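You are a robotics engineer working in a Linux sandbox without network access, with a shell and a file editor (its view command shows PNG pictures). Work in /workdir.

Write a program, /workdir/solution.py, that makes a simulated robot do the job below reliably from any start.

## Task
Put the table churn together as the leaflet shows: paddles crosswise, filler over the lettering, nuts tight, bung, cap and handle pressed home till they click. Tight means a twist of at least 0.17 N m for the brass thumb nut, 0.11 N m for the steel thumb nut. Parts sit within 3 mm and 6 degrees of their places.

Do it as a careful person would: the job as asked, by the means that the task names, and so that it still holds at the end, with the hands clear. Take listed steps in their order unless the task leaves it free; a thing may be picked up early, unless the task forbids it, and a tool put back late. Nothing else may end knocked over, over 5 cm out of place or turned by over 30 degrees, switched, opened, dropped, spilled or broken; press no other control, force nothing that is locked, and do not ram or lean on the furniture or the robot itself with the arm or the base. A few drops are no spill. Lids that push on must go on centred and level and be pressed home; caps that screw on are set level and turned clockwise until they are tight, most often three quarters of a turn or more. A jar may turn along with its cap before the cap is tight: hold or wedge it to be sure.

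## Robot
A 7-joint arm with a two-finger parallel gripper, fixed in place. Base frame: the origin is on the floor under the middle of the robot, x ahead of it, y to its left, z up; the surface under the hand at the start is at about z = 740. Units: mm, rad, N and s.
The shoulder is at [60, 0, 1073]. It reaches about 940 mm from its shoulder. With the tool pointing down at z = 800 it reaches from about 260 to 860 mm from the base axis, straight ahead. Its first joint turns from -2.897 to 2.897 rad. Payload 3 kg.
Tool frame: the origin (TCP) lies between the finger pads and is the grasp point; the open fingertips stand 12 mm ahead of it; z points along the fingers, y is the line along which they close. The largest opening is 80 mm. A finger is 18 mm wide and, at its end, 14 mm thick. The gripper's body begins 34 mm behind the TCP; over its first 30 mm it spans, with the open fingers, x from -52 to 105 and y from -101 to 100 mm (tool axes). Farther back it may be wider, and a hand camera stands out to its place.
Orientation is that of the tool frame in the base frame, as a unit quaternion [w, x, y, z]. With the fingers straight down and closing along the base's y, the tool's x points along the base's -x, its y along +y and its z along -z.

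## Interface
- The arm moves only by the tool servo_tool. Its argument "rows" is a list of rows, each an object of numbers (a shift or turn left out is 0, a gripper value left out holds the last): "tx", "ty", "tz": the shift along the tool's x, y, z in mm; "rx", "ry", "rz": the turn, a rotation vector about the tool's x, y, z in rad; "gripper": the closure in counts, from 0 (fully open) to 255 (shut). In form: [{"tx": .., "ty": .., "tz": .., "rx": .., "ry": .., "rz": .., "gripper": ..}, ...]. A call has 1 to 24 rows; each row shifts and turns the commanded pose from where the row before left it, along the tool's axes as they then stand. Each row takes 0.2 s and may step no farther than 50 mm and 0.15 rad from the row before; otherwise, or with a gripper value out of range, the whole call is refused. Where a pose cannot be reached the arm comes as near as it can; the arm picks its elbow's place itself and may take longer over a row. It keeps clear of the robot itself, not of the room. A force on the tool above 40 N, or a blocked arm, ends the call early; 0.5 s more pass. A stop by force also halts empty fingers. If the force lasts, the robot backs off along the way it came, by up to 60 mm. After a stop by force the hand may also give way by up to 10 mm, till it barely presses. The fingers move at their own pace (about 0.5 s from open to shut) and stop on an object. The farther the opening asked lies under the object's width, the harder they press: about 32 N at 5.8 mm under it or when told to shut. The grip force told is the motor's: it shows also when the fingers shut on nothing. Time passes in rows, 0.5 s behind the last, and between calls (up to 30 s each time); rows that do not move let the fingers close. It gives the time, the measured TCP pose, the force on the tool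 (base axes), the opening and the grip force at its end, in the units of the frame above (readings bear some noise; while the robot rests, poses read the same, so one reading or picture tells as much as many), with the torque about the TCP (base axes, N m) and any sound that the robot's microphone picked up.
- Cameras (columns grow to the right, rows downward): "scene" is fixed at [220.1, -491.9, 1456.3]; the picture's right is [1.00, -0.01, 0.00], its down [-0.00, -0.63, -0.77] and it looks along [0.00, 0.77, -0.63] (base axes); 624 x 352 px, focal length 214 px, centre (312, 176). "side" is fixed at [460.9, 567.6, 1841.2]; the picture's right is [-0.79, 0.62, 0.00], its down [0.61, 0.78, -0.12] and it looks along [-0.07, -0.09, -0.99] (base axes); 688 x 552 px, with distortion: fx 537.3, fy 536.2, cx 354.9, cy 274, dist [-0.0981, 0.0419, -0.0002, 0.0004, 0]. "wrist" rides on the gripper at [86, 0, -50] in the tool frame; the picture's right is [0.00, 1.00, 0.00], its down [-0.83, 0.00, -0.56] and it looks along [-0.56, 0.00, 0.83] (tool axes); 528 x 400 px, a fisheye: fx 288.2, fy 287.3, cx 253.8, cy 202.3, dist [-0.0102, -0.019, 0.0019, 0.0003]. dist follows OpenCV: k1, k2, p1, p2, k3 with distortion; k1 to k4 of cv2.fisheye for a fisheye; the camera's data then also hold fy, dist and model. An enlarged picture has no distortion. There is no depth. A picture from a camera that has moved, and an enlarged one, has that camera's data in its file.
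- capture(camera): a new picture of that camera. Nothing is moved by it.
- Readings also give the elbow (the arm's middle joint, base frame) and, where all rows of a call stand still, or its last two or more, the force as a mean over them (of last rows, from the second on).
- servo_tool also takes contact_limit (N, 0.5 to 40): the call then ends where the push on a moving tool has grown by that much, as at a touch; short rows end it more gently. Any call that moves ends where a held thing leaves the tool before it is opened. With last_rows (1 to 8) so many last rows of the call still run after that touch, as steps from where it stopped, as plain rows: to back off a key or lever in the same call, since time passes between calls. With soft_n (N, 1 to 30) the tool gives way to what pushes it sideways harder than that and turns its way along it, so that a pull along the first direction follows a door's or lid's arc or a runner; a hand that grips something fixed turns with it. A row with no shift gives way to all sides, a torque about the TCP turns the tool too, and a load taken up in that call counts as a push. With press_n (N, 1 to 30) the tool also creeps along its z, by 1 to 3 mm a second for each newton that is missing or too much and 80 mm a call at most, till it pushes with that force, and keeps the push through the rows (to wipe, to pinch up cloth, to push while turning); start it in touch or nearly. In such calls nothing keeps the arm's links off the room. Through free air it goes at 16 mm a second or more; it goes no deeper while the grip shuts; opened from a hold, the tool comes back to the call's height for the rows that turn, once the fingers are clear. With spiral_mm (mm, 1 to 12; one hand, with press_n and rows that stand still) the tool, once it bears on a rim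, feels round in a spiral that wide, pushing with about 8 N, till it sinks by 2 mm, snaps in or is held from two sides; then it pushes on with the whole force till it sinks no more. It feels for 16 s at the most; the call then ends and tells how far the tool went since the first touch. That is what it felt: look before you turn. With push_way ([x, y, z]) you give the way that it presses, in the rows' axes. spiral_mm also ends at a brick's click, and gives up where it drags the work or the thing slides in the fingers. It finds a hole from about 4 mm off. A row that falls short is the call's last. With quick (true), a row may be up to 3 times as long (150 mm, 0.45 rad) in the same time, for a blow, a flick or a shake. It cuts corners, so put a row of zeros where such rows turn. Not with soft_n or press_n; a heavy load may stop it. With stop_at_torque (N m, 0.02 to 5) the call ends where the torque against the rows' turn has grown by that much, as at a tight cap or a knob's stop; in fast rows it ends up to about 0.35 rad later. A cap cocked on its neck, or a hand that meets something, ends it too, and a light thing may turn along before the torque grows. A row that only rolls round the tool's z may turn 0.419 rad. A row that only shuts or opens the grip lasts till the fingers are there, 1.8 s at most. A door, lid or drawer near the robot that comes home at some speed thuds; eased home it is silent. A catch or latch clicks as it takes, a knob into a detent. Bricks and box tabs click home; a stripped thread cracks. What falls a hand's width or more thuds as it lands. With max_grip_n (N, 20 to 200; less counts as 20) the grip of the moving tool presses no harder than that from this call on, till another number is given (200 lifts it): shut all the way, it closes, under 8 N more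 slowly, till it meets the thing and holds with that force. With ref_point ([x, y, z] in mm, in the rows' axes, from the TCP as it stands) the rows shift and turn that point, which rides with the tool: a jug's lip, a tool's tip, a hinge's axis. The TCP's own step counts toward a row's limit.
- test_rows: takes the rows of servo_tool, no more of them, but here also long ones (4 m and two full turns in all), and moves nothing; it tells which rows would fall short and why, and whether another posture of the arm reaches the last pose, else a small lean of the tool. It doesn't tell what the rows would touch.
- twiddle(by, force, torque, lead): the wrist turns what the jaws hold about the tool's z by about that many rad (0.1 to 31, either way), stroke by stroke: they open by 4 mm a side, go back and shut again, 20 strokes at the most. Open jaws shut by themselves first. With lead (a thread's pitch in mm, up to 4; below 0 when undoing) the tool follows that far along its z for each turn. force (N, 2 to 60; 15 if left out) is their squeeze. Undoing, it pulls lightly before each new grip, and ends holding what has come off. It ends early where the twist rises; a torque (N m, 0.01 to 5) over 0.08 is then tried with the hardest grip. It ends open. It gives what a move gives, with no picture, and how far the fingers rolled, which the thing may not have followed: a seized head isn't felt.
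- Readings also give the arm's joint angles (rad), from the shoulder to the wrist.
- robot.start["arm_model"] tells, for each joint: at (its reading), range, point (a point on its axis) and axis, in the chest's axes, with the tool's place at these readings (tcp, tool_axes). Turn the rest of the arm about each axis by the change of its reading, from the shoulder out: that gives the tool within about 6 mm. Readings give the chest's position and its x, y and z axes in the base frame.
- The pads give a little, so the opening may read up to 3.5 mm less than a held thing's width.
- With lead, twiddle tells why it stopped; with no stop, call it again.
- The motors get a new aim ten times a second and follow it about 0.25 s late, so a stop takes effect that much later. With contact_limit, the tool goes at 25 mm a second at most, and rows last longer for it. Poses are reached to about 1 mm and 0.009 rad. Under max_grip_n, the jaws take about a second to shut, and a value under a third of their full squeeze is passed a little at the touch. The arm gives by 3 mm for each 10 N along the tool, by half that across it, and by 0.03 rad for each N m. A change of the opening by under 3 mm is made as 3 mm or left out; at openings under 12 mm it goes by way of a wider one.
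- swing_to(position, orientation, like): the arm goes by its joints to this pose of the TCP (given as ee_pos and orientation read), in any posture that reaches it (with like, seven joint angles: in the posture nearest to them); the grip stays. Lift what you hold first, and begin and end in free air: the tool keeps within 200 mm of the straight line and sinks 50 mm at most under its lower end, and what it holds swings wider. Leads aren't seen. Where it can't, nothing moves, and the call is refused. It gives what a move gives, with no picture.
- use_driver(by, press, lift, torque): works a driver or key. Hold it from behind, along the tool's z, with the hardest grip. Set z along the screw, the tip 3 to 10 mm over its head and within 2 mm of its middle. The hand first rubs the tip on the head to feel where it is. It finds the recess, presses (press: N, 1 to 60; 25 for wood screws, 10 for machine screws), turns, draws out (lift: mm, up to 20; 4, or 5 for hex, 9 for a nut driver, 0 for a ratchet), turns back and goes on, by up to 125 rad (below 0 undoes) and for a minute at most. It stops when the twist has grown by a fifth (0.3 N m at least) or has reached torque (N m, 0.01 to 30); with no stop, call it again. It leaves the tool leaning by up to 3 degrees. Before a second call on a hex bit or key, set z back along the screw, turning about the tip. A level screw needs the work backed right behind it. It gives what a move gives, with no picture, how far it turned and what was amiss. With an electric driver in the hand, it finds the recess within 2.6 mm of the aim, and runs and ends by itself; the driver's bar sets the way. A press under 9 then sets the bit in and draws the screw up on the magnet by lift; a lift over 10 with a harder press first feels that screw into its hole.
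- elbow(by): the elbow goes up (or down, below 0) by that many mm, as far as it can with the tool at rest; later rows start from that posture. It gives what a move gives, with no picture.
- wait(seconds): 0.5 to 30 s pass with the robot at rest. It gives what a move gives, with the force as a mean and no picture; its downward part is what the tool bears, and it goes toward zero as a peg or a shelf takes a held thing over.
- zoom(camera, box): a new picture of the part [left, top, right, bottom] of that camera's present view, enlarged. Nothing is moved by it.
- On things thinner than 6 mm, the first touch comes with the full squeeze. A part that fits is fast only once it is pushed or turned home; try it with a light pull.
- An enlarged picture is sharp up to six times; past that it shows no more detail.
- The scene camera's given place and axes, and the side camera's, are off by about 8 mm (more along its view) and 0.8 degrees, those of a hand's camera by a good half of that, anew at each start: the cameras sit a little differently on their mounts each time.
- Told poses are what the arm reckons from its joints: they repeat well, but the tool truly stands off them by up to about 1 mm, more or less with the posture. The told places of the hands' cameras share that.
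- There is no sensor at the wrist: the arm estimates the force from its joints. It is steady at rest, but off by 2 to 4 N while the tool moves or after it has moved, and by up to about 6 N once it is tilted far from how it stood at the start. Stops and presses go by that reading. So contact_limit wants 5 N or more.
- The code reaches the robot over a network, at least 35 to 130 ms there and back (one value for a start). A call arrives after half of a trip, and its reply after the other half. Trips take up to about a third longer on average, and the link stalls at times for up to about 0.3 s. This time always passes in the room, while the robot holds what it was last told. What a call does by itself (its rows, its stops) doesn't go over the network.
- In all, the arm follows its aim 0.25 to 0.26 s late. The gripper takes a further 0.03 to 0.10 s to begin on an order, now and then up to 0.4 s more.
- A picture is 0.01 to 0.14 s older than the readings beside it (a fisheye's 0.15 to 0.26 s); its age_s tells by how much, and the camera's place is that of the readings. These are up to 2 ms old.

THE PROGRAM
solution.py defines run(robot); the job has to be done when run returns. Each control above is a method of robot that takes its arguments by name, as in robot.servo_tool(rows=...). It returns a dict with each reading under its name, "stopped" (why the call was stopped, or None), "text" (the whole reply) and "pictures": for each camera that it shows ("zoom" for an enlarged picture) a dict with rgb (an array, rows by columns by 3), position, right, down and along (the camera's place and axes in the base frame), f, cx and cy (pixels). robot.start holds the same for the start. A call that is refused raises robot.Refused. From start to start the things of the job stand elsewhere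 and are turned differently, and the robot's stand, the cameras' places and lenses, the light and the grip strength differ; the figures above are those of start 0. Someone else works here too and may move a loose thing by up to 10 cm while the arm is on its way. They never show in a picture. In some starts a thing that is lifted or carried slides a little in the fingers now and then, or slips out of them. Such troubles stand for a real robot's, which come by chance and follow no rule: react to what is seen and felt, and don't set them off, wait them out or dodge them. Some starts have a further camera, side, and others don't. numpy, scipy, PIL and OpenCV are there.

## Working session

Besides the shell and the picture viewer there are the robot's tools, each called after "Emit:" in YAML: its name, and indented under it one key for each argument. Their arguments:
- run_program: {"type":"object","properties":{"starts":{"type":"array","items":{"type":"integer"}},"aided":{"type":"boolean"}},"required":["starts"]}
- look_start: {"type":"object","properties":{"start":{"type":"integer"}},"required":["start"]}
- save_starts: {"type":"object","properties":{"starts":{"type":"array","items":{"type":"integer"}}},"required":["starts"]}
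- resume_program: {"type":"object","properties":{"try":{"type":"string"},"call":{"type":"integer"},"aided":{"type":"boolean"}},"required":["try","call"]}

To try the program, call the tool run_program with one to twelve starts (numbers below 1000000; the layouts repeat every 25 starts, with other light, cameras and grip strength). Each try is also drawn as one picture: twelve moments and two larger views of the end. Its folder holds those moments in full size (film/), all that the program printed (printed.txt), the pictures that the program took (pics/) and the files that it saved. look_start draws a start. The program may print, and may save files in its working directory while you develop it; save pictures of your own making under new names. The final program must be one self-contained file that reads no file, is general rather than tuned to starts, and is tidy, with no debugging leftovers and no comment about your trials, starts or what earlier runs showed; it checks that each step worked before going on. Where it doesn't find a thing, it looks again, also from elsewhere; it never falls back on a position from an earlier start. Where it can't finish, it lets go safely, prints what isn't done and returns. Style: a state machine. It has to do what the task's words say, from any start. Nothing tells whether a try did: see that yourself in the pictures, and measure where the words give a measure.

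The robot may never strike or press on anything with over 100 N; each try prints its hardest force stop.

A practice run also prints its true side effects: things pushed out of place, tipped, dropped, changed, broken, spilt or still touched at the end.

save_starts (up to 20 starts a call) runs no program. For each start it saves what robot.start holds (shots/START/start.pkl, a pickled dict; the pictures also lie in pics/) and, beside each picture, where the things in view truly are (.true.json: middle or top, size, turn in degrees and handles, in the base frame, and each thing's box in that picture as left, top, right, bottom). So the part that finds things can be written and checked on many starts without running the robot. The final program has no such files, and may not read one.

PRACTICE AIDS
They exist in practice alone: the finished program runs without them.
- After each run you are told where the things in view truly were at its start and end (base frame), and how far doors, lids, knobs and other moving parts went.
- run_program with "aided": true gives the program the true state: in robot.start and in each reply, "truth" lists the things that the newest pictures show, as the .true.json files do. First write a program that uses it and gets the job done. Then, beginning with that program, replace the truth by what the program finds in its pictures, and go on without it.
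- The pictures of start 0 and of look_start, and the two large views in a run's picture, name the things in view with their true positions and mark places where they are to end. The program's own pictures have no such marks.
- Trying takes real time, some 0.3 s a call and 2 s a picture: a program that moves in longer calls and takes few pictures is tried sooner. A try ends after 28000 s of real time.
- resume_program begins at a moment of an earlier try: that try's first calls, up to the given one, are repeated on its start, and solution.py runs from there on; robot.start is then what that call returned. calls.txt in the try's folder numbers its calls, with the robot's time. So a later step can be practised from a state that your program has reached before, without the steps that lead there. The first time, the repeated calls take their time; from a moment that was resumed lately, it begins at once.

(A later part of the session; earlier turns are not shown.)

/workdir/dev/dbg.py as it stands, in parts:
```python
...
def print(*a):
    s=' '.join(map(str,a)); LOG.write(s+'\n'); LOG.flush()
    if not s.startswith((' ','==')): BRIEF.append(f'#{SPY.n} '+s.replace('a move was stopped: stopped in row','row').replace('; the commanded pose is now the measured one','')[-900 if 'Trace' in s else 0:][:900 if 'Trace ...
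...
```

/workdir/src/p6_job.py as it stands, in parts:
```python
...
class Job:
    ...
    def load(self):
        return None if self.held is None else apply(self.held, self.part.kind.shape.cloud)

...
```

```bash
cd /workdir; cat src/p2_vision.py src/p5_table.py; cat dev/ed.py dev/dbg.py dev/build.py
```

```text
# ---------------------------------------------------------------- pictures and fitting

FREE, FIXED = 1e3, 1e-4
SURE = 0.42     # the agreement from which a fit is believed
ON_TABLE = (FREE, FREE, 0.3, FIXED, FIXED, 1.0)


class View:
    """An enlarged wrist picture with the tool's pose; the mount is shared and refined in place."""

    def __init__(self, picture, tool, opening, mount, load=None):
        self.image = picture['rgb'].astype(np.float32)
        self.focal, self.centre = picture['f'], np.array([picture['cx'], picture['cy']]) - 0.5
        self.tool, self.mount, self.hand = tool, mount, hand_shape(round(opening, 1))
        self.blinds = [(self.hand, tool)] + ([(load[0], tool @ load[1])] if load else [])
        self._maps = {}

    @property
    def camera(self):
        return self.tool @ self.mount

    def project(self, points):
        seen = apply(inverse(self.camera), points)
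        return seen[..., :2] / np.maximum(seen[..., 2:], 1.0) * self.focal + self.centre

    def on_level(self, pixels, z):
        flat = (np.asarray(pixels, float) - self.centre) / self.focal
        ways = np.concatenate([flat, np.ones_like(flat[..., :1])], -1) @ self.camera[:3, :3].T
        return self.camera[:3, 3] + ways * (z - self.camera[2, 3]) / ways[..., 2:]

    def scale(self, point):
        """Pixels to the millimetre at that point."""
        return self.focal / max(apply(inverse(self.camera), point)[2], 1.0)

    def shows(self, points, others=(), margin=4):
        pixels, eye = self.project(points), self.camera[:3, 3]
        shown = ((pixels > margin) & (pixels < np.array(self.image.shape[1::-1]) - margin)).all(1)
        for shape, frame in [*self.blinds, *others]:
            shown &= ~shape.hides(apply(inverse(frame), points), apply(inverse(frame), eye), 0.3)
        return shown

    def colours(self, pixels):
        pixels = np.atleast_3d(pixels.T).T.astype(np.float32)
        return cv2.remap(self.image, pixels[..., 0], pixels[..., 1], cv2.INTER_LINEAR, borderMode=cv2.BORDER_REPLICATE)

    def edges(self, shape, frame, others=()):
        """The shape's visible edge points in the base frame, their pixels and their normals there."""
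        eye = apply(inverse(frame), self.camera[:3, 3])
        local, tangents = shape.edges(eye)
        points = apply(frame, local)
        shown = shape is self.hand or self.shows(points, others) & ~shape.hides(local, eye, -0.15)
        points, tangents = points[shown].reshape(-1, 3), tangents[shown].reshape(-1, 3) @ frame[:3, :3].T
        pixels = self.project(points)
        along = unit(self.project(points + 0.1 * tangents) - pixels)
        return points, pixels, along[:, ::-1] * (-1, 1)

    def nearest_edges(self, pixels, normals, radius):
        """How far along each normal the picture's likeliest edge lies, and its strength from 0 to 1."""
        steps = np.arange(-np.ceil(radius) - 2, np.ceil(radius) + 2.1, 0.5)
        across, along = pixels[:, None] + normals[:, None] * steps[:, None], normals[:, None, ::-1] * (1, -1)
        profile = sum(self.colours(across + offset * along) for offset in (-2, -1, 0, 1, 2)) / 5
        slope = 2 * np.linalg.norm(gaussian_filter1d(profile, 1.6, axis=1, order=1), axis=2)
        before, here, after = slope[:, :-2], slope[:, 1:-1], slope[:, 2:]
        strength = ((here >= before) & (here > after) & (here > 1.5)) * here / (here + 5)
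        best = (strength * np.exp(-1.4 * (steps[1:-1] / radius) ** 2)).argmax(1)
        before, here, after, strength = (a[np.arange(len(best)), best] for a in (before, here, after, strength))
        return steps[1:-1][best] + np.clip(0.25 * (before - after) / (before - 2 * here + after - 1e-6), -0.5, 0.5), strength

    def edge_maps(self, slack):
        """For twelve directions of the normal: the strongest such edge within slack pixels."""
        if slack not in self._maps:
            smooth = cv2.GaussianBlur(self.image, (0, 0), 0.9)
            gx, gy = (cv2.Sobel(smooth, cv2.CV_32F, a, 1 - a, scale=1 / 8) for a in (1, 0))
            cos, sin = (gx * gx - gy * gy).sum(2), 2 * (gx * gy).sum(2)
            power = np.hypot(cos, sin) + 1e-6
            strength = power / (power + 25)
            disc = cv2.getStructuringElement(cv2.MORPH_ELLIPSE, (2 * slack + 1,) * 2)
            maps = [strength * np.maximum((cos * np.cos(a) + sin * np.sin(a)) / power, 0) ** 3 for a in around(12)]
            self._maps[slack] = np.array([cv2.blur(cv2.dilate(m.astype(np.float32), disc), (slack + 1 | 1,) * 2) for m in maps])
        return self._maps[slack]

    def equations(self, shape, frame, others, radius, pivot):
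        """Rows that tie a small shift and turn of the shape, in the pivot's axes, to the edges found."""
        points, pixels, normals = self.edges(shape, frame, others)
        if len(points) < 8:
            return np.zeros((0, 6)), np.zeros(0), np.zeros(0), 1.0
        offsets, strength = self.nearest_edges(pixels, normals, radius)
        seen = apply(inverse(self.camera), points)
        pull = np.c_[normals, -(normals * seen[:, :2]).sum(1) / seen[:, 2]] * self.focal / seen[:, 2:]
        pull = pull @ self.camera[:3, :3].T @ pivot[:3, :3]
        rows = np.c_[pull, np.cross(apply(inverse(pivot), points), pull)]
        return rows, offsets, strength, np.hypot(0.45, 0.08 * self.scale(points.mean(0)))


def solve(blocks, error, spread, radius):
    """The robust least-squares step for blocks of edge equations and a prior of that spread."""
    prior = 1 / np.asarray(spread, float) ** 2
    step = np.zeros(len(prior))
    for _ in range(5):
        matrix, vector = np.diag(prior), -prior * error
        for rows, offsets, strength, noise in blocks:
            weight = strength / (1 + ((offsets - rows @ step) / max(noise, radius / 4)) ** 2) / noise ** 2
            weight = weight * min(1, 60 / max(len(rows), 1))
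            matrix, vector = matrix + (rows.T * weight) @ rows, vector + (rows.T * weight) @ offsets
        step = np.linalg.solve(matrix, vector)
    return step


def nudge(pivot, step):
    return pivot @ pose(step[:3], rotation(step[3:])) @ inverse(pivot)


def departure(frame, prior, pivot):
    change = inverse(pivot) @ frame @ inverse(prior) @ pivot
    return np.r_[change[:3, 3], rotation_vector(change[:3, :3])]


def agreement(blocks):
    """The share of a model's edges that the pictures bear out."""
    hits = [strength * np.exp(-0.5 * (offsets / (1.6 * noise)) ** 2) for _, offsets, strength, noise in blocks]
    return sum(h.sum() for h in hits) / max(sum(map(len, hits)), 25)


def fit(views, shape, frame, spread, others=(), pivot=None, prior=None, radii=(6, 4, 3, 2)):
    """Refines a pose; spread tells how far it may shift and turn from the prior in the pivot's axes."""
    prior = frame if prior is None else prior
    pivot = pose(prior[:3, 3]) if pivot is None else pivot
    for radius in radii:
        blocks = [view.equations(shape, frame, others, radius, pivot) for view in views]
        frame = rigid(nudge(pivot, solve(blocks, departure(frame, prior, pivot), spread, radius)) @ frame)
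    return frame, agreement([view.equations(shape, frame, others, 3, pivot) for view in views])


def search(view, shape, starts, reach, ways, others, count, cells=12):
    """The likeliest poses among the starts, each shifted by up to reach along the two ways."""
    scale = view.scale(apply(starts[0], shape.middle))
    pitch = max(min(reach / cells, 3.0), 1.5 / scale)
    maps = view.edge_maps(int(np.clip(round(0.6 * pitch * scale), 1, 8)))
    line = pitch * np.arange(-round(reach / pitch), round(reach / pitch) + 1)
    shifts = np.stack(np.meshgrid(line, line), -1).reshape(-1, 2) @ np.array(ways)
    found = []
    for start in starts:
        points, _, normals = view.edges(shape, start, others)
        if len(points) < 8:
            continue
        every = len(points) // 160 + 1
        bins = np.round(np.arctan2(normals[::every, 1], normals[::every, 0]) * 12 / np.pi).astype(int) % 12
        pixels = np.round(view.project(points[::every] + shifts[:, None])).astype(int)
        pixels = np.clip(pixels, 0, np.array(maps.shape[:0:-1]) - 1)
        scores = maps[bins, pixels[..., 1], pixels[..., 0]].mean(1)
        for _ in range(2):
            best = scores.argmax()
            found.append((scores[best], shifted(start, shifts[best])))
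            scores[np.linalg.norm(shifts - shifts[best], axis=1) < 2.5 * pitch] = -1
    return [frame for _, frame in sorted(found, key=lambda item: -item[0])[:count]]


def locate(views, shape, starts, reach, spread=ON_TABLE, others=(), ways=(X, Y), count=3, **options):
    """Searches the first view, fits in all of them and gives the best pose with its agreement."""
    guesses = search(views[0], shape, starts, reach, ways, others, count)
    fits = [fit(views, shape, guess, spread, others, **options) for guess in guesses]
    return max(fits, key=lambda item: item[1], default=(starts[0], 0.0))


def pad_view(views):
    """From pictures of one framing: the dark finger pads alone, with all that is lighter wiped out."""
    view = copy.copy(views[0])
    lightest = np.max([v.image for v in views], 0).mean(2, keepdims=True)
    view.image, view._maps = np.minimum(lightest, 0.75 * np.median(lightest)).repeat(3, 2), {}
    return view


def calibrate_on_pads(view):
    """Shifts the camera's mount till the finger pads show where they are."""
    starts = [shifted(view.tool, depth * view.camera[:3, 2]) for depth in spaced(-14, 14, 2)]
    hand, agreed = locate([view], view.hand, starts, 12, (FREE,) * 3 + (FIXED,) * 3, (), view.camera[:3, :2].T, 6, radii=(3, 2, 2))
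    if agreed > SURE:
        view.mount[:3, 3] -= apply(inverse(view.tool), hand[:3, 3])
    return agreed > SURE


def calibrate(views, pads, shape, frame):
    """Refines the camera's mount from views of one standing thing and of the finger pads."""
    mount, first, start = pads.mount, pads.mount.copy(), frame
    spread = (4, 4, 4, 0.015, 0.015, 0.015, FREE, FREE, 1.0, 0.002, 0.002, 1.0)
    for radius in (12, 9, 6, 4, 3, 2, 2):
        blocks, pivot = [], pose(start[:3, 3])
        for view in views:
            rows, *rest = view.equations(shape, frame, (), radius, pivot)
            blocks.append((np.c_[-view.equations(shape, frame, (), radius, view.camera)[0], rows], *rest))
        rows, *rest = pads.equations(pads.hand, pads.tool, (), min(radius, 4), pads.camera)
        blocks += [(np.c_[-rows, 0 * rows], *rest)] * 3
        step = solve(blocks, np.r_[departure(mount, first, first), departure(frame, start, pivot)], spread, radius)
        mount[:] = mount @ pose(step[:3], rotation(step[3:6]))
        frame = nudge(pivot, step[6:]) @ frame
    return frame, agreement(blocks[:len(views)])


# ---------------------------------------------------------------- what lies on the table

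def tints(colours, white):
    """Red over green, green over blue and lightness, as logarithms against the table's colour."""
    red, green, blue = np.moveaxis(np.log((colours + 8) / (white + 8)), -1, 0)
    return np.stack([red - green, green - blue, green], -1)


def table_white(views):
    pixels = np.vstack([cv2.blur(view.image, (5, 5))[:320:6, ::6].reshape(-1, 3) for view in views])
    return np.median(pixels[pixels[:, 2] > np.percentile(pixels[:, 2], 65)], 0)


def disc(radius):
    return cv2.getStructuringElement(cv2.MORPH_ELLIPSE, (2 * radius + 1,) * 2)


def bare_table(view, white):
    """The mask of the pixels that show the bare table."""
    tint = tints(cv2.GaussianBlur(view.image, (0, 0), 1.0), white)
    slope = np.hypot(*np.gradient(tint[..., 2]))
    marked = (np.hypot(tint[..., 0], tint[..., 1]) > 0.15) | (tint[..., 2] < -0.9) | (slope > 0.035)
    height, width = marked.shape
    coarse = np.stack(np.meshgrid(np.arange(2, width, 4), np.arange(2, height, 4)), -1)
    open_view = view.shows(view.on_level(coarse, TABLE).reshape(-1, 3), margin=0).reshape(coarse.shape[:2])
    open_view = cv2.resize(cv2.erode(np.uint8(open_view), disc(3)), (width, height), interpolation=cv2.INTER_NEAREST)
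    plain = open_view & (1 - cv2.morphologyEx(np.uint8(marked), cv2.MORPH_CLOSE, disc(3)))
    _, labels, stats, _ = cv2.connectedComponentsWithStats(plain, connectivity=4)
    return np.uint8(plain & (stats[labels, cv2.CC_STAT_AREA] > 7000))


class TableMap:
    """A grid over the table: what no view showed bare is covered, till a known thing explains it."""
    CELL, HALF = 2.0, 1100.0

    def __init__(self, views, white):
        bare = np.zeros((int(2 * self.HALF / self.CELL),) * 2, np.uint8)
        for view in views:
            corners = np.float32([(0, 0), (1, 0), (1, 1), (0, 1)]) * np.float32(view.image.shape[1::-1])
            warp = cv2.getPerspectiveTransform(corners, np.float32(self.cells(view.on_level(corners, TABLE + 9))))
            bare |= cv2.warpPerspective(bare_table(view, white), warp, bare.shape, flags=cv2.INTER_NEAREST)
        _, labels = cv2.connectedComponents(bare, connectivity=4)
        self.covered = np.uint8(labels != np.bincount(labels[bare > 0], minlength=2).argmax())

    def cells(self, points):
        return (points[..., :2] - SHOULDER[:2] + self.HALF) / self.CELL

    def cover(self, points, grid=None):
        """Whether the table is covered at each of the points."""
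        cells = np.clip(np.round(self.cells(points)).astype(int), 0, len(self.covered) - 1)
        return (self.covered if grid is None else grid)[cells[..., 1], cells[..., 0]] > 0

    def patches(self, at_edges=False):
        """The points of each covered patch in reach that is small enough to be a part; at_edges adds bumps on larger ones."""
        covered = cv2.morphologyEx(self.covered, cv2.MORPH_OPEN, disc(1))
        if at_edges:
            covered = cv2.morphologyEx(covered & ~cv2.morphologyEx(covered, cv2.MORPH_OPEN, disc(38)), cv2.MORPH_OPEN, disc(3))
        _, labels, stats, _ = cv2.connectedComponentsWithStats(covered, connectivity=4)
        areas, patches = stats[:, cv2.CC_STAT_AREA] * self.CELL ** 2, []
        for label in np.flatnonzero((70 < areas) & (areas < 45000)):
            flat = np.argwhere(labels == label)[:, ::-1] * self.CELL - self.HALF + SHOULDER[:2]
            patches.append(np.c_[flat, np.full(len(flat), TABLE)])
        return sorted((p for p in patches if 250 < distance_out(p.mean(0)) < 960), key=lambda p: bearing(p[0]))

    def explain(self, thing):
        hull = cv2.convexHull(np.round(self.cells(thing.cloud)).astype(np.int32))
        cv2.fillConvexPoly(self.covered, hull, 0)
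        cv2.polylines(self.covered, [hull], True, 0, 7)

    def scenery(self):
        """Points over whatever else stands on the table, taken to rise steeply from its front edge."""
        distances = spaced(300, 1080, 7)
        points = np.array([place_at(a, distances[:, None]) for a in spaced(-np.pi, np.pi, 0.018)])
        grid = self.covered
        for operation, radius in ((cv2.MORPH_OPEN, 2), (cv2.MORPH_CLOSE, 12), (cv2.MORPH_OPEN, 6)):
            grid = cv2.morphologyEx(grid, operation, disc(radius))
        covered = self.cover(points, grid)
        depth = distances - np.maximum.accumulate(np.where(covered, -np.inf, distances), axis=1)
        top = points[covered & (depth < 280)] + np.minimum(10 + 1.4 * depth[covered & (depth < 280)], 270)[:, None] * Z
        return np.vstack([top, points[covered & (depth < 10)] + 5 * Z])


def footprint(thing):
    """The table's cells under a thing."""
    cells = np.unique(np.round(thing.cloud[:, :2] / TableMap.CELL), axis=0)
    return np.c_[cells * TableMap.CELL, np.full(len(cells), TABLE)]


def tint_match(view, kind, frame, white):
    """From 0 to 1: how well the colour at that pose suits the kind."""
    points = apply(frame, kind.shape.patch)
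    points = points[view.shows(points)]
    if len(points) < 6:
        return 0.0
    tint = tints(np.median(view.colours(view.project(points)[None])[0], 0), white)
    return np.exp(-0.5 * np.linalg.norm((tint - kind.tint) / (0.25, 0.3, 0.9)) ** 2)


def lettering(view, frame, others):
    """The share of blue on the crock's wall at its -y side, or None if the view doesn't face that."""
    ways = np.array([heading(a - QUARTER) for a in spaced(-0.55, 0.55, 0.015)])
    points = apply(frame, np.vstack([63.2 * ways + z * Z for z in spaced(18, 62, 1)]))
    shown = view.shows(points, [(CROCK.shape, frame), *others])
    if shown.mean() < 0.5 or unit(view.camera[:3, 3] - points.mean(0)) @ frame[:3, 1] > -0.25:
        return None
    colours = view.colours(view.project(points[shown])[None])[0]
    return np.mean(tints(colours, np.median(colours, 0))[:, :2].sum(1) < -0.3)


def on_table(kind, frame):
    """The pose raised or lowered till the part touches the table."""
    return shifted(frame, (TABLE - apply(frame, kind.shape.cloud)[:, 2].min()) * Z)


def resting_poses(kind, place, pitch, roll):
    """The part in that attitude, turned all ways, with its middle over the place."""
    frame = turn(Y, pitch) @ turn(Z, roll)
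    frame = on_table(kind, shifted(frame, -apply(frame, kind.shape.middle)))
    count = max(24, round(np.ptp(kind.shape.cloud, axis=0).max() * (0.6 if kind.symmetry < 2 else 1.2)))
    return [standing(place * (1, 1, 0), a) @ frame for a in (kind.turns(count) if pitch in (0, np.pi) else around(count))]


def freedom(kind, frame):
    """How far a fit may shift and turn a part that rests on the table."""
    if abs(frame[2, 2]) < 0.99:
        return FREE, FREE, 1.0, 0.05, 0.05, 0.3
    return FREE, FREE, 0.5, FIXED, FIXED, 1.0 if kind.symmetry else FIXED


def locate_part(views, kind, starts, reach, spread, others):
    """Like locate, and then tells the part's pose from those that look nearly the same."""
    best = locate(views, kind.shape, starts, reach, spread, others)
    rivals = [locate(views, kind.shape, [best[0] @ change], min(reach, 4), spread, others, count=2) for change in kind.likeness]
    return max([best, *rivals], key=lambda item: item[1])


def recognise(view, kind, patch, white, others, fallen):
    """The best pose of that kind within the patch, and how well edges and colour bear it out."""
    reach = 7 + np.sqrt(max(len(patch) * TableMap.CELL ** 2 - 1.5 * kind.area, 0.003 * kind.area))
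    attitudes = [(0, 0), *kind.falls] if fallen or kind is HANDLE else [(0, 0)]
    starts = [resting_poses(kind, patch.mean(0), *attitude) for attitude in attitudes[kind is SPINDLE:]]
    frame, agreed = max((locate_part([view], kind, poses, reach, freedom(kind, poses[0]), others) for poses in starts),
                        key=lambda item: item[1], default=(None, 0.0))
    return frame, agreed and agreed * (0.6 + 0.4 * tint_match(view, kind, frame, white))


def sub(f,a,b):
    f=f if '/' in f else __import__('glob').glob(f'/workdir/src/{f}_*.py')[0]
    s=open(f).read(); assert s.count(a)==1,(f,s.count(a),a); open(f,'w').write(s.replace(a,b))
def between(f,a,b,new):
    f=f if '/' in f else __import__('glob').glob(f'/workdir/src/{f}_*.py')[0]
    s=open(f).read(); assert s.count(a)==1,(f,s.count(a),a); i=s.index(a); j=s.index(b,i+1) if b else len(s); open(f,'w').write(s[:i]+new+s[j:])
# ---- debugging harness (never part of the final program)
import zlib, pickle, sys, time, base64, traceback
KINDS={k.name:k for k in list(globals().values()) if isinstance(k,Kind)}
SHAPES={id(k.shape):n for n,k in KINDS.items()}; SHAPES[id(STUD)]='stud'
NAMES={'churn crock':'crock','churn spindle':'spindle','churn paddle':'paddle','paddle collar':'collar','churn lid':'lid','churn pinion':'pinion','crank wheel':'wheel','brass thumb nut':'brass nut','spindle cap':'cap','steel thumb nut':'steel nut','crank handle':'handle','filler bung':'bung','spindle holder':'spindle holder'}
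QUIET=False; T0=time.time()
import builtins, re
LOG=open('log.txt','w'); BRIEF=[]
def print(*a):
    s=' '.join(map(str,a)); LOG.write(s+'\n'); LOG.flush()
    if not s.startswith((' ','==')): BRIEF.append(f'#{SPY.n} '+s.replace('a move was stopped: stopped in row','row').replace('; the commanded pose is now the measured one','')[-900 if 'Trace' in s else 0:][:900 if 'Trace' in s else 110])
class Spy:
    def __init__(s,robot,n0=0):
        s.r=robot; s.Refused=robot.Refused; s.start=robot.start; s.n=n0; s.truth=[]; s.views={}; s.fits=[]; s.marks=[]; s.q=[]
    def __getattr__(s,name):
        f=getattr(s.r,name)
        def g(**k):
            r=f(**k); s.n+=1
            if 'truth' in r: s.truth=r['truth'] if isinstance(r['truth'],list) else r['truth']['things']
            if 'ee_pos' in r:
                odd={a:b for a,b in k.items() if a!='rows'}; grip=[x['gripper'] for x in k.get('rows',[]) if 'gripper' in x]
                extra={a:b for a,b in r.items() if a not in ('stopped','text','time_s','ee_pos','orientation','wrist_force','moment','grip_width','grasp_force','joint angles','elbow','chest position','chest axes','pictures','truth',"joints allow a turn about the tool's z of") and 'mean' not in a and not a.startswith('stop') and not (name=='elbow' and a.startswith('out of'))}
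                s.q.append((s.n,name,r['ee_pos'],r['joint angles'],r['elbow'],r['time_s']))
                if name=='twiddle' and not r['stopped']: return r
                if name=='swing_to': odd={'q':r['joint angles']}
                if name=='elbow': odd={'by':round(k['by']),'q':r['joint angles']}
                if QUIET is not None and (r['stopped'] or not QUIET) and (odd or grip or r['stopped'] or extra) and not (name=='elbow' or list(odd)==['contact_limit'] and not r['stopped'] and not extra):
                    print(f'   #{s.n} {name} {odd or ""} {grip or ""} p={r["ee_pos"]} F={r["wrist_force"]} M={r["moment"]} w={r["grip_width"]} {extra or ""} {(r["stopped"] or "").replace("the force on the tool changed by as much as was asked; the commanded pose now lies on the row's line, as far along as the tool got","TOUCH")[:300]}')
            return r
        return g
def brief(T): return f'{T[:3,3].round(2)} yaw {np.degrees(yaw_of(T)):.1f} tilt {np.degrees(tilt_of(T)):.1f}'
def name_of(shape): return SHAPES.get(id(shape),'other')
def overlay(view,shape,T,others,text,name):
    im=np.uint8(view.image).copy(); P,uv,n=view.edges(shape,T,others)
    if len(P):
        off,st=view.nearest_edges(uv,n,3)
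        for p,o,s in zip(uv,off,st): cv2.circle(im,tuple(np.int32(p*16)),16,(0,90,255) if abs(o)<1.5 and s>.3 else (255,0,255),-1,cv2.LINE_AA,4)
    cv2.putText(im,text,(4,20),0,.6,(0,0,0),4); cv2.putText(im,text,(4,20),0,.6,(255,255,0),1); cv2.imwrite(name,im[...,::-1],[cv2.IMWRITE_JPEG_QUALITY,85])
_look,_locate=Arm.look,locate
def look_(self,points=None,load=None):
    v=_look(self,points,load); v.n=SPY.n; v.truth=SPY.truth
    SPY.views[v.n]=dict(f=v.focal,c=v.centre,tool=v.tool,w=self.opening,truth=SPY.truth,mount=v.mount.copy(),load=load and (name_of(load[0]),load[1])); return v
Arm.look=look_
LOUD=[True]
def locate(views,shape,starts,reach,spread=ON_TABLE,others=(),*a,**k):
    t=time.process_time(); T,s=_locate(views,shape,starts,reach,spread,others,*a,**k)
    if LOUD[0] and not isinstance(views[0].n,str):
        print(f'   fit#{views[0].n} {name_of(shape)} {s:.2f} {brief(T)} ({time.process_time()-t:.1f}s)')
        SPY.fits.append(dict(views=[v.n for v in views],shape=name_of(shape),starts=starts,reach=reach,spread=spread,others=[(name_of(x),y) for x,y in others],a=a,k=k,T=T,s=s,mount=views[0].mount.copy()))
        for v in views[:2]: overlay(v,shape,T,others,f'{v.n} {name_of(shape)} {s:.2f}',f'f{v.n:04d}_{name_of(shape).split()[0]}.jpg')
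    return T,s
_held=Job.measure_held
def held_(self,*a):
    was=self.held; ok=_held(self,*a); print('   held',ok,brief(DOWN@self.held),'rot',rotation_vector((self.held@inverse(was))[:3,:3]).round(3),'moved',(self.held[:3,3]-was[:3,3]).round(2)); return ok
Job.measure_held=held_
_insert,_inspect,_calibrate=Job.insert,Job.inspect,calibrate
def insert_(self,last):
    try: _insert(self,last)
    finally: print('   proud',(self.arm.tool[:3,3]-last[:3,3]).round(1))
def inspect_(self,thing,yaw):
    F=_inspect(self,thing,yaw); E=None if F is None else inverse(thing.frame)@F
    print('   check',thing.kind.name,'NONE' if F is None else brief(E)); return F
def calibrate(views,pads,shape,frame):
    r=_calibrate(views,pads,shape,frame); print('   calib',round(r[1],2),pads.mount[:3,3].round(2),r[0][:3,3].round(1)); return r
Job.insert,Job.inspect=insert_,inspect_
_rec=recognise
def recognise(view,kind,patch,white,others,*a):
    LOUD[0]=False; t=time.process_time(); T,s=_rec(view,kind,patch,white,others,*a); LOUD[0]=True
    if T is None: return T,s
    P=apply(T,kind.shape.patch); tint=tints(np.median(view.colours(view.project(P)[None])[0],0),white)
    for e in REC.values():
        if e[0] is not view: e[0]._maps={}
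    REC.setdefault(view.n,[view,len(patch)*4,patch.mean(0),[]])[3].append((s,kind,T,tint,time.process_time()-t)); return T,s
REC={}
_ident=Job.identify
def ident_(self,*a):
    REC.clear(); _ident(self,*a)
    for n,(v,A,c,L) in REC.items():
        L.sort(key=lambda x:-x[0]); tr=[t for t in v.truth if t['name'] in NAMES]; tr=min(tr,key=lambda t:np.linalg.norm(c[:2]-t['centre'][:2])) if tr else None
        if self.surveys>1 or L[0][0]<.5 or len(L)>1 and L[1][0]>L[0][0]-.15 or tr and NAMES[tr['name']]!=L[0][1].name: print(f'   patch#{n} A={A} {c[:2].round()}',tr and (tr['name'],round(np.linalg.norm(c[:2]-tr['centre'][:2]))),L[0][3].round(2),' '.join(f'{k.name}={s:.2f}/t{tilt_of(T):.1f}' for s,k,T,*_ in L[:3]),f'{sum(x[4] for x in L):.1f}s')
        overlay(v,L[0][1].shape,L[0][2],(),f'{n} {L[0][1].name} {L[0][0]:.2f}',f'p{n:04d}.jpg')
    REC.clear(); cv2.imwrite(f'map{SPY.n:04d}.png',255-255*self.table.covered[::-1])
Job.identify=ident_
def freeze(job):
    d={k:v for k,v in job.__dict__.items() if k not in ('arm','things','part','pads','table','scenery')}
    d['grasp']=job.grasp and (job.grasp.tool,job.grasp.width,job.grasp.cost)
    d['tablez']=None if job.table is None else zlib.compress(job.table.covered.tobytes())
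    return dict(d=d,things=[(t.kind.name,t.frame.tolist(),t.mounted) for t in job.things],part=job.things.index(job.part) if job.part in job.things else None,mount=job.arm.mount.tolist(),told=job.arm.told_mount.tolist(),tool=job.arm.tool.tolist(),opening=job.arm.opening,lens={k:(v if k!='rgb' else None) for k,v in job.arm.lens.items()})
def thaw(robot,st):
    job=Job.__new__(Job); arm=job.arm=Arm.__new__(Arm); arm.robot=robot; arm.lens=dict(st['lens'],rgb=np.zeros((400,528,3))); arm.mount=np.array(st['mount']); arm.told_mount=np.array(st['told']); arm.tool=np.array(st['tool']); arm.opening=st['opening']; arm.reply={'joint angles':[0]*7}; arm.clicks=0
    job.landing=None; job.surveys=1; job.moves=0; job.calibrated=True; job.__dict__.update(st['d']); job.things=[Thing(KINDS[n],np.array(f),m) for n,f,m in st['things']]; job.part=None if st['part'] is None else job.things[st['part']]
    job.grasp=job.grasp and Grasp(*job.grasp)
    job.pads=None; job.table=None; job.scenery=np.zeros((0,3))
    if job.__dict__.pop('tablez'):
        job.table=TableMap.__new__(TableMap); job.table.covered=np.frombuffer(zlib.decompress(st['d']['tablez']),np.uint8).reshape(1100,1100).copy(); job.scenery=job.table.scenery()
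    return job
def truth_frame(t):
    kind=KINDS[NAMES[t['name']]]; c=np.array(t['centre']); yaw=np.radians(t['yaw'])
    if kind is HANDLE: F=standing(c,yaw)@turn(Y,-np.radians(t['tilt'])); return shifted(F,-21*F[:3,2])
    return standing((c[0],c[1],744.5 if kind is SPINDLE else TABLE),yaw)
def cheat_survey(self):
    seen={}
    for cam in ('side','scene'):
        SPY.capture(camera=cam)
        for t in SPY.truth: seen[(t['name'],tuple(t['centre']))]=t
    self.things=[Thing(KINDS[NAMES[t['name']]],truth_frame(t),t['name']=='churn crock') for t in seen.values() if t['name'] in NAMES]
    return State.STUDY_CROCK
def wrap_state(name):
    f=getattr(Job,name)
    def g(self):
        (name in ('next_step','find') or print(f'== {name} [{self.step.name}] call {SPY.n} t={SPY.q[-1][5] if SPY.q else 0:.0f} wall={time.time()-T0:.0f}')); SPY.marks.append(dict(n=SPY.n,state=name,step=self.index,blob=pickle.dumps(freeze(self))))
        if STOP and (self.index,name)==STOP or time.time()-T0>LIMIT: return State.END
        return f(self)
    setattr(Job,name,g)
RESUME=None; STOP=None; LIMIT=4200
def run(robot):
    global SPY
    for s in State:
        if hasattr(Job,s.name.lower()): wrap_state(s.name.lower())
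    try:
        if RESUME:
            n,state,blob=RESUME; SPY=Spy(robot,n); job=thaw(SPY,pickle.loads(base64.b64decode(blob))); job.run(State[state.upper()])
        else:
            SPY=Spy(robot); job=Job(SPY); job.run()
    except Exception: print(traceback.format_exc()[-1500:])
    builtins.print('\n'.join(BRIEF[-8:]),f'wall={time.time()-T0:.0f} rss={__import__("resource").getrusage(0).ru_maxrss//1024}')
    pickle.dump(dict(views=SPY.views,fits=SPY.fits,marks=SPY.marks,q=SPY.q),open('log.pkl','wb'))
# build.py [extra files] [resume=RUN:STEP:STATE[:k]] [stop=STEP:STATE]
import glob,sys,pickle,base64
src=''.join(open(f).read() for f in sorted(glob.glob('/workdir/src/p[0-9]_*.py'))).rstrip()+'\n'
for extra in sys.argv[1:]:
    if extra.startswith('resume='):
        run,step,state,*k=extra[7:].split(':'); run=glob.glob(f'/workdir/runs/{run}*')[0]
        m=[m for m in pickle.load(open(run+'/log.pkl','rb'))['marks'] if (m['step'],m['state'])==(int(step),state)][int(k[0]) if k else 0]
        src+=f"\nRESUME=({m['n']},{state!r},{base64.b64encode(m['blob'])!r})\n"; print('resume',run.split('/')[-1],'call',m['n'])
    elif extra.startswith('stop='):
        step,state=extra[5:].split(':'); src+=f"\nSTOP=({step},{state!r})\n"
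    else: src+='\n\n'+open('/workdir/dev/'+extra).read()
open('/workdir/solution.py','w').write(src); compile(src,'solution.py','exec'); print(len(src.splitlines()),'lines')
```

```bash
cd /workdir; sed -n 150,297p src/p1_shapes.py
```

```text
    shape.ring(9.5, FLANGE[1])
    shape.ring(1.8, SPINDLE_LENGTH)
    shape.skin((3, 141), (3, 150.5))
    return shape


def paddle_shape():
    blades = [Block(x, (-3.95, 3.95), (0, 24)) for x in ((-50, -10), (10, 50))]
    shape = Shape(2, Round(12, (0, 24), bores=(SQUARE_BORE,)), *blades)
    shape.ring(12, 24)
    shape.ring(12, 0)
    for side in (-1, 1):
        for z in (0, 24):
            shape.line((side * 12, -3.95, z), (side * 50, -3.95, z), (side * 50, 3.95, z), (side * 12, 3.95, z))
        for y in (-3.95, 3.95):
            shape.line((side * 50, y, 0), (side * 50, y, 24))
    shape.pitch = 1
    shape.square(5.4, 24)
    shape.square(5.4, 0)
    return shape


def collar_shape():
    shape = Shape(1.2, Round(12.9, (0, 14), bores=(Round(7.5, THROUGH),)))
    shape.skin((12.9, 1), (12.9, 13))
    for z, inward in ((0, 1), (14, -1)):
        shape.ring(12.8, z + 0.3 * inward)
        shape.ring(7.5, z + inward)
    return shape


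def lid_shape():
    middle = Round(7.7, THROUGH)
    shape = Shape(4, Round(61.8, (0, DISC_TOP), bores=(middle, Round(11.3, THROUGH, y=FILLER_Y))),
                  Block((-66, 66), (-13, 13), (7, BAR_TOP), (middle,)),
                  Block((-90, -62), (-13, 13), (0, LUG_TOP)), Block((62, 90), (-13, 13), (0, LUG_TOP)),
                  Round(9, (7, POST_BOSS), y=POST_Y), Round(4, (21, 41), y=POST_Y), Round(2.9, (40, POST_TOP), y=POST_Y))
    shape.ring(61.8, DISC_TOP)
    shape.line(*[(66 * a, 13 * b, BAR_TOP) for a, b in ((1, 1), (-1, 1), (-1, -1), (1, -1), (1, 1))])
    for side in (-1, 1):
        shape.line((-59, 13 * side, DISC_TOP), (59, 13 * side, DISC_TOP))
        shape.line(*[(side * x, y, LUG_TOP) for x, y in ((66, -13), (90, -13), (90, 13), (66, 13))])
    shape.pitch = 1.6
    for side in (-1, 1):
        shape.ring(3.7, LUG_TOP, x=side * STUD_X)
    shape.ring(7.7, BAR_TOP)
    shape.ring(11.3, DISC_TOP, y=FILLER_Y)
    shape.ring(9, POST_BOSS, y=POST_Y)
    shape.ring(9, DISC_TOP, y=POST_Y)
    shape.skin((4, 24), (4, 40), y=POST_Y)
    shape.skin((2.9, 43), (2.9, 52), y=POST_Y)
    return shape


def nut_shape(radius, height):
    shape = Shape(1.0, Round(radius, (3, height), bores=(Round(3.28, THROUGH),)), Round(6.65, (0, 3.5), bores=(Round(4.2, THROUGH),)))
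    shape.ring(radius, height)
    shape.ring(radius, 3)
    shape.skin((radius, 3.5), (radius, height - 0.5))
    shape.pitch = 0.6
    for ring in ((3.28, height), (3.28, 0.85), (4.2, 0), (6.65, 0), (7.15, 0.5)):
        shape.ring(*ring)
    return shape


def bung_shape():
    shape = Shape(1.3, Round(13.9, (7.9, 23.4)), Round(9.42, (0, 8.4)))
    shape.ring(14.4, 7.9)
    shape.ring(9.42, 0)
    shape.skin((14.5, 8.4), (14.5, 22.45), (14.03, 23.53), (12.95, 24), (11.95, 24.01))
    return shape


def pinion_shape():
    shape = Shape(1.0, Round(10.5, (0, 20), bores=(SQUARE_BORE,)), Round(11.5, (0, 7.9), bores=(SQUARE_BORE,)))
    shape.ring(10.5, 20)
    shape.square(5.4, 20)
    shape.square(5.4, 0)
    shape.skin((10.5, 9), (10.5, 19.5))
    for angle in around(12) + np.pi / 12:
        tooth = [(11.5, -1.5, 8), (14.4, -0.95, 8), (14.4, 0.95, 8), (11.5, 1.5, 8)]
        shape.line(*apply(turn(Z, angle), tooth))
    return shape


def cap_shape():
    shape = Shape(1.0, Round(9, (0, 13.6)), Round(4, (13, 16.5)))
    shape.ring(9, 0)
    shape.ring(9, 13.6)
    shape.skin((9, 0.5), (9, 13.1))
    return shape


def wheel_shape():
    spokes = Block((-26, 26), (-3.5, 3.5), (0, 5)), Block((-3.5, 3.5), (-26, 26), (0, 5))
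    shape = Shape(1.8, Round(33, (0, 6.5), bores=(Round(25, THROUGH),)), Round(10, (0, WHEEL_HUB)), *spokes,
                  Block((9, 24), (-3.5, 3.5), (0, 13)), Round(6, (0, CRANK_BOSS), CRANK_X),
                  Round(3, (23, CRANK_TOP - 0.8), CRANK_X))
    shape.ring(25, 6.5)
    for angle in around(4)[1:]:
        for y in (-3.5, 3.5):
            shape.line(*apply(turn(Z, angle), [(10, y, 5), (24.5, y, 5)]))
    shape.pitch = 1.0
    shape.ring(9.7, WHEEL_HUB)
    shape.ring(4.3, WHEEL_HUB)
    shape.ring(5.8, CRANK_BOSS, CRANK_X)
    shape.skin((6, 8), (6, CRANK_BOSS - 1), x=CRANK_X)
    shape.skin((3, CRANK_BOSS + 1), (3, CRANK_TOP - 1.5), x=CRANK_X)
    return shape


def handle_shape():
    shape = Shape(1.2, Round(8, (0, 22)), Round(9.2, (22, 39.5)), Round(10.45, (26.5, 36)), Round(6, (39, 41.5)))
    shape.skin((8, 1), (8, 18), (10.5, 26.5), (10.5, 36), (10.2, 37.6), (9.2, 39.3), (7.4, 40.8), (4.5, 41.7))
    shape.ring(7.8, 0.3)
    shape.ring(8, 18)
    return shape


def holder_shape():
    shape = Shape(3, Block((-30, 30), (-30, 30), (0, 18), (Round(4.5, THROUGH),)))
    shape.square(30, 18)
    shape.square(30, 0)
    return shape


def stud_shape():
    shape = Shape(0.8, Round(2.95, (-16, -0.7)))
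    shape.skin((2.95, -14), (2.95, -1.5))
    return shape


@lru_cache(maxsize=None)
def hand_shape(opening):
    """The gripper and its camera in the tool frame, with the edges of the finger pads."""
    blocks = [Block((-22, 22), (-104, 104), (-48, -34)), Block((-33, 33), (-104, 104), (-100, -48))]
    for side in (-1, 1):
        for half, (near, far), z in ((9, (0, 14.5), (-5, 12)), (10, (7, 19), (-15, -5)), (10.5, (12, 27), (-34, -15))):
            blocks.append(Block((-half, half), tuple(sorted(side * (opening / 2 + y) for y in (near, far))), z))
    shape = Shape(1.0, *blocks)
    for side in (-1, 1):
        face, back = side * opening / 2, side * (opening / 2 + 9.5)
        shape.line((9, back, -4), (9, back, 8))
        shape.line((9, face + side, 9.8), (9, back, 9.8))
        shape.line((-9, face + side * 1.5, -4.8), (-9, back - side * 2, -4.8))
    return shape
```

```bash
cd /workdir; ls runs/029_start17 | grep -v '^f0\|^p0\|^map' | head -20; cat summ.py chk.py | head -60; grep -n "cap\|pinion" runs/029_start18/log.txt | cut -c1-220 | head -50
```

```text
calls.txt
film
film.png
log.pkl
log.txt
pics
printed.txt
solution.py
import pickle, json, glob, numpy as np
for s in range(25):
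    st=pickle.load(open(f'shots/{s}/start.pkl','rb'))
    th={}
    for f in glob.glob(f'shots/{s}/pics/*.true.json'):
        for t in json.load(open(f))['things']:
            th[(t['name'],tuple(t['centre']))]=t
    print('=====',s,st['ee_pos'],st['orientation'],{c:(p['rgb'].shape[:2],round(p['f']),np.round(p['position']).tolist()) for c,p in st['pictures'].items()})
    for k,t in sorted(th.items()):
        c=t['centre']
        print('  %-18s'%t['name'],c,t['size'],t['yaw'],t['tilt'],t['foot_top_z'],'r=%d'%np.hypot(c[0]-60,c[1]), {a:b for a,b in t.items() if a not in ('name','centre','size','yaw','tilt','foot_top_z','box')} or '')
import pickle, numpy as np
for s in range(25):
    st=pickle.load(open(f'shots/{s}/start.pkl','rb')); w=st['pictures']['wrist']; m=st['arm_model']
    Rt=np.array(st['chest axes']).T@np.array(m['tool_axes']).T
    Rc=np.array([w['right'],w['down'],w['along']]).T
    print(s,np.round(Rt.T@(w['position']-st['ee_pos']),1),np.round((Rt.T@Rc)[:,2],4),np.round((Rt.T@Rc)[0,0],4),w['f'],w['cx'],w['cy'],w['dist'],w['rgb'].shape[:2], np.round(w['rgb'].mean((0,1))))
5:   patch#43 A=1160 [567.  87.] ('crank handle', 2) [ 0.44  0.29 -1.05] handle=0.49/t1.5 collar=0.21/t0.0 cap=0.18/t0.0 1.8s
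211:== pick [pinion] call 447 t=1056 wall=1288
213:   fit#451 pinion 0.01 [278.89 439.4  740.14] yaw 4.5 tilt 0.0 (0.2s)
214:   fit#451 pinion 0.01 [284.97 441.93 740.15] yaw -17.1 tilt 0.0 (0.1s)
215:   fit#451 pinion 0.00 [282.18 443.46 740.14] yaw 37.7 tilt 0.0 (0.0s)
216:pinion: the part is not where it was seen
217:== recover [pinion] call 451 t=1063 wall=1294
220:== survey [pinion] call 454 t=1070 wall=1298
224:   patch#493 A=788 [279. 361.] ('churn pinion', 2) [ 0.25  0.62 -0.61] pinion=0.61/t0.0 1.5s
225:== pick [pinion] call 493 t=1140 wall=1354
227:   fit#497 pinion 0.64 [280.74 359.25 739.7 ] yaw 25.1 tilt 0.0 (0.2s)
228:   fit#497 pinion 0.60 [280.74 359.27 739.67] yaw -5.0 tilt 0.0 (0.1s)
229:   fit#497 pinion 0.60 [280.74 359.28 739.67] yaw 55.0 tilt 0.0 (0.0s)
231:== mount [pinion] call 501 t=1156 wall=1366
232:   fit#506 pinion 0.62 [552.55 311.72 918.39] yaw -36.9 tilt 0.3 (0.2s)
239:== secure [pinion] call 514 t=1185 wall=1405
240:== check [pinion] call 514 t=1185 wall=1405
242:   fit#520 pinion 0.75 [541.38 338.75 861.95] yaw -36.4 tilt 0.1 (0.7s)
243:   check pinion [0.29 0.56 0.97] yaw -0.4 tilt 0.2
244:== restage [cap] call 522 t=1198 wall=1416
246:   fit#526 cap 0.67 [474.34 253.19 740.42] yaw 0.0 tilt 0.0 (0.1s)
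248:   fit#534 cap 0.52 [660.13  29.64 769.94] yaw -22.6 tilt 0.5 (0.1s)
252:== pick [cap] call 540 t=1234 wall=1447
254:   fit#544 cap 0.73 [658.88  31.33 740.47] yaw -22.6 tilt 0.0 (0.1s)
256:== mount [cap] call 548 t=1246 wall=1456
257:   fit#553 cap 0.70 [516.38 356.28 916.48] yaw 9.1 tilt 0.5 (0.1s)
266:== secure [cap] call 562 t=1275 wall=1509
267:== check [cap] call 562 t=1275 wall=1509
269:   fit#567 cap 0.73 [544.16 341.08 889.2 ] yaw 10.6 tilt 1.7 (0.2s)
270:   check cap [2.85 1.17 1.96] yaw 0.0 tilt 1.3
271:   fit#571 cap 0.72 [544.16 341.27 888.78] yaw 10.6 tilt 2.0 (0.2s)
272:   check cap [2.88 1.36 1.54] yaw 0.0 tilt 1.7
273:   fit#577 cap 0.73 [544.25 340.95 888.86] yaw 10.6 tilt 1.8 (0.2s)
274:   check cap [2.91 1.04 1.62] yaw 0.0 tilt 1.4
275:cap: the cap is not seen at its place
276:== recover [cap] call 579 t=1310 wall=1537
279:== rework [cap] call 582 t=1314 wall=1539
281:   fit#587 cap 0.72 [544.44 341.18 889.02] yaw 10.6 tilt 1.8 (0.2s)
282:   check cap [2.86 1.51 1.84] yaw 0.0 tilt 1.5
283:   fit#591 cap 0.69 [544.15 341.25 888.98] yaw 10.6 tilt 2.2 (0.2s)
284:   check cap [2.6  1.63 1.81] yaw 0.0 tilt 1.8
285:   fit#597 cap 0.69 [544.37 341.08 888.91] yaw 10.6 tilt 1.4 (0.2s)
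286:   check cap [2.78 1.42 1.74] yaw 0.0 tilt 1.0
287:== secure [cap] call 599 t=1348 wall=1565
288:== check [cap] call 599 t=1348 wall=1565
290:   fit#604 cap 0.75 [544.38 341.11 889.16] yaw 10.6 tilt 2.0 (0.2s)
291:   check cap [2.75 1.27 2.2 ] yaw 0.0 tilt 1.6
292:   fit#608 cap 0.64 [544.3  341.26 889.01] yaw 10.6 tilt 1.9 (0.2s)
293:   check cap [2.71 1.43 2.05] yaw 0.0 tilt 1.5
294:   fit#614 cap 0.64 [544.08 340.98 889.03] yaw 10.6 tilt 2.1 (0.2s)
```

```bash
cd /workdir; sed -n 231,268p runs/029_start18/log.txt | cut -c1-260; python3 - <<'E'
import pickle,numpy as np
for r,ns in (('029_start18',(520,553,567,571,587)),):
    L=pickle.load(open(f'runs/{r}/log.pkl','rb'))
    for n in ns:
        v=L['views'].get(n)
        if v: print(n,[(t['name'].split()[-1],t['centre'],t['tilt']) for t in v['truth'] if t['name'] in ('churn crock','churn spindle','churn lid','spindle cap','churn pinion')])
for r in ('029_start2','029_start10','029_start17','029_start19'):
    L=pickle.load(open(f'runs/{r}/log.pkl','rb'))
    n=max(L['views']); v=L['views'][n]
    print(r,n,[(t['name'].split()[-1],t['centre'],t['tilt']) for t in v['truth'] if t['name'] in ('churn crock','churn spindle','churn lid','spindle cap','churn pinion')])
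E
```

```text
== mount [pinion] call 501 t=1156 wall=1366
   fit#506 pinion 0.62 [552.55 311.72 918.39] yaw -36.9 tilt 0.3 (0.2s)
   held True [  0.    -0.06 -22.01] yaw -60.2 tilt 0.2 rot [-0.002 -0.002  0.008] moved [ 0.36  0.1  -0.19]
   fit#504 lid 0.63 [540.88 339.22 839.91] yaw -35.8 tilt 0.1 (0.4s)
   fit#504 spindle 0.67 [540.2  338.1  747.62] yaw -36.0 tilt 0.2 (0.9s)
   #512 servo_tool {'contact_limit': 7.0}  p=[540.8, 338.7, 884.0] F=[-0.5, -1.1, 1.0] M=[0.18, -0.03, 0.15] w=19.7  stopped in row 21: TOUCH
   proud [0.1 0.3 0.7]
   #513 servo_tool  [159] p=[540.8, 338.7, 883.9] F=[-0.3, -0.9, 0.5] M=[0.19, -0.02, 0.15] w=29.8  
== secure [pinion] call 514 t=1185 wall=1405
== check [pinion] call 514 t=1185 wall=1405
   fit#517 lid 0.69 [541.03 339.4  839.57] yaw -35.8 tilt 0.0 (0.3s)
   fit#520 pinion 0.75 [541.38 338.75 861.95] yaw -36.4 tilt 0.1 (0.7s)
   check pinion [0.29 0.56 0.97] yaw -0.4 tilt 0.2
== restage [cap] call 522 t=1198 wall=1416
   #523 servo_tool  [169] p=[565.3, 339.2, 982.2] F=[-0.4, -0.5, 0.2] M=[0.08, 0.05, 0.14] w=26.7  
   fit#526 cap 0.67 [474.34 253.19 740.42] yaw 0.0 tilt 0.0 (0.1s)
   #529 servo_tool  [255] p=[474.3, 252.2, 755.6] F=[-0.2, -1.3, 1.1] M=[0.23, 0.07, 0.18] w=17.3  
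   fit#534 cap 0.52 [660.13  29.64 769.94] yaw -22.6 tilt 0.5 (0.1s)
   held True [ -2.51  -0.07 -15.2 ] yaw -50.0 tilt 13.5 rot [ 0.001 -0.008 -0.   ] moved [-0.38 -0.69  0.28]
   #536 servo_tool {'contact_limit': 5}  p=[658.7, 30.0, 755.6] F=[-1.4, -0.3, 0.3] M=[0.15, -0.04, 0.18] w=17.3  stopped in row 11: TOUCH
   #538 servo_tool  [169] p=[658.6, 30.1, 756.6] F=[-0.9, -0.4, 0.1] M=[0.16, -0.01, 0.14] w=27.2  
== pick [cap] call 540 t=1234 wall=1447
   #541 servo_tool  [169] p=[653.1, 27.0, 811.0] F=[-0.6, -0.6, -0.7] M=[0.27, -0.06, 0.08] w=27.2  
   fit#544 cap 0.73 [658.88  31.33 740.47] yaw -22.6 tilt 0.0 (0.1s)
   #547 servo_tool  [255] p=[658.7, 31.6, 755.9] F=[-0.9, -1.9, -0.3] M=[0.4, -0.02, 0.07] w=17.1  
== mount [cap] call 548 t=1246 wall=1456
   fit#553 cap 0.70 [516.38 356.28 916.48] yaw 9.1 tilt 0.5 (0.1s)
   held True [  0.49  -0.14 -15.62] yaw -45.1 tilt 0.6 rot [ 0.002 -0.006 -0.   ] moved [-0.37  0.22  0.2 ]
   fit#551 lid 0.58 [541.43 339.17 839.74] yaw -35.8 tilt 0.1 (0.3s)
   fit#551 spindle 0.57 [541.51 338.04 747.19] yaw -34.5 tilt 0.4 (0.8s)
   #558 servo_tool {'contact_limit': 7.0}  p=[542.0, 339.9, 905.6] F=[-0.6, 0.2, 1.6] M=[0.16, 0.1, 0.11] w=17.1  stopped in row 18: TOUCH
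   proud [0.3 1.2 0.8]
   #559 servo_tool {'contact_limit': 14.0}  p=[542.8, 339.8, 905.5] F=[-0.6, -0.3, 3.0] M=[0.16, 0.14, 0.15] w=17.1  stopped in row 12: TOUCH
   #560 servo_tool {'contact_limit': 20.0}  p=[544.1, 340.9, 904.2] F=[-0.4, -0.5, 1.7] M=[0.21, 0.12, 0.1] w=17.1 {'heard': 'snap'} stopped in row 16: TOUCH
   #561 servo_tool  [169] p=[544.1, 340.8, 904.1] F=[-0.2, -0.6, 0.6] M=[0.22, 0.12, 0.1] w=27.0  
== secure [cap] call 562 t=1275 wall=1509
== check [cap] call 562 t=1275 wall=1509
   fit#565 lid 0.69 [541.05 339.56 839.81] yaw -35.7 tilt 0.0 (0.3s)
520 [('crock', [541.0, 339.0, 804.0], 0), ('spindle', [541.0, 339.0, 824.0], 0), ('lid', [541.0, 339.0, 867.0], 0), ('pinion', [541.0, 339.0, 872.0], 0), ('cap', [475.0, 254.0, 748.0], 0)]
553 [('crock', [541.0, 339.0, 804.0], 0), ('spindle', [541.0, 339.0, 824.0], 0), ('lid', [541.0, 339.0, 867.0], 0), ('pinion', [541.0, 339.0, 872.0], 0), ('cap', [516.0, 357.0, 925.0], 0)]
567 [('crock', [541.0, 339.0, 804.0], 0), ('spindle', [542.0, 340.0, 824.0], 2), ('lid', [541.0, 339.0, 867.0], 0), ('pinion', [543.0, 341.0, 872.0], 0), ('cap', [544.0, 341.0, 897.0], 2)]
571 [('crock', [541.0, 339.0, 804.0], 0), ('spindle', [542.0, 340.0, 824.0], 2), ('lid', [541.0, 339.0, 867.0], 0), ('pinion', [543.0, 341.0, 872.0], 0), ('cap', [544.0, 341.0, 897.0], 2)]
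587 [('crock', [541.0, 339.0, 804.0], 0), ('spindle', [542.0, 340.0, 824.0], 2), ('lid', [541.0, 339.0, 867.0], 0), ('pinion', [543.0, 341.0, 872.0], 0), ('cap', [544.0, 341.0, 897.0], 2)]
029_start2 786 [('crock', [490.0, 400.0, 804.0], 0), ('spindle', [491.0, 400.0, 824.0], 0), ('lid', [490.0, 400.0, 867.0], 0), ('pinion', [490.0, 400.0, 872.0], 0), ('cap', [491.0, 400.0, 897.0], 0)]
029_start10 753 [('crock', [531.0, 340.0, 804.0], 0), ('spindle', [530.0, 340.0, 824.0], 0), ('lid', [531.0, 340.0, 867.0], 0), ('pinion', [530.0, 340.0, 872.0], 0), ('cap', [530.0, 340.0, 897.0], 0)]
029_start17 685 [('crock', [590.0, 383.0, 804.0], 0), ('spindle', [590.0, 383.0, 824.0], 0), ('lid', [590.0, 384.0, 867.0], 0), ('pinion', [590.0, 383.0, 872.0], 0), ('cap', [590.0, 383.0, 897.0], 0)]
029_start19 702 [('crock', [569.0, 327.0, 804.0], 0), ('spindle', [569.0, 327.0, 824.0], 0), ('lid', [569.0, 327.0, 867.0], 0), ('pinion', [569.0, 327.0, 872.0], 0), ('cap', [569.0, 327.0, 897.0], 0)]
```

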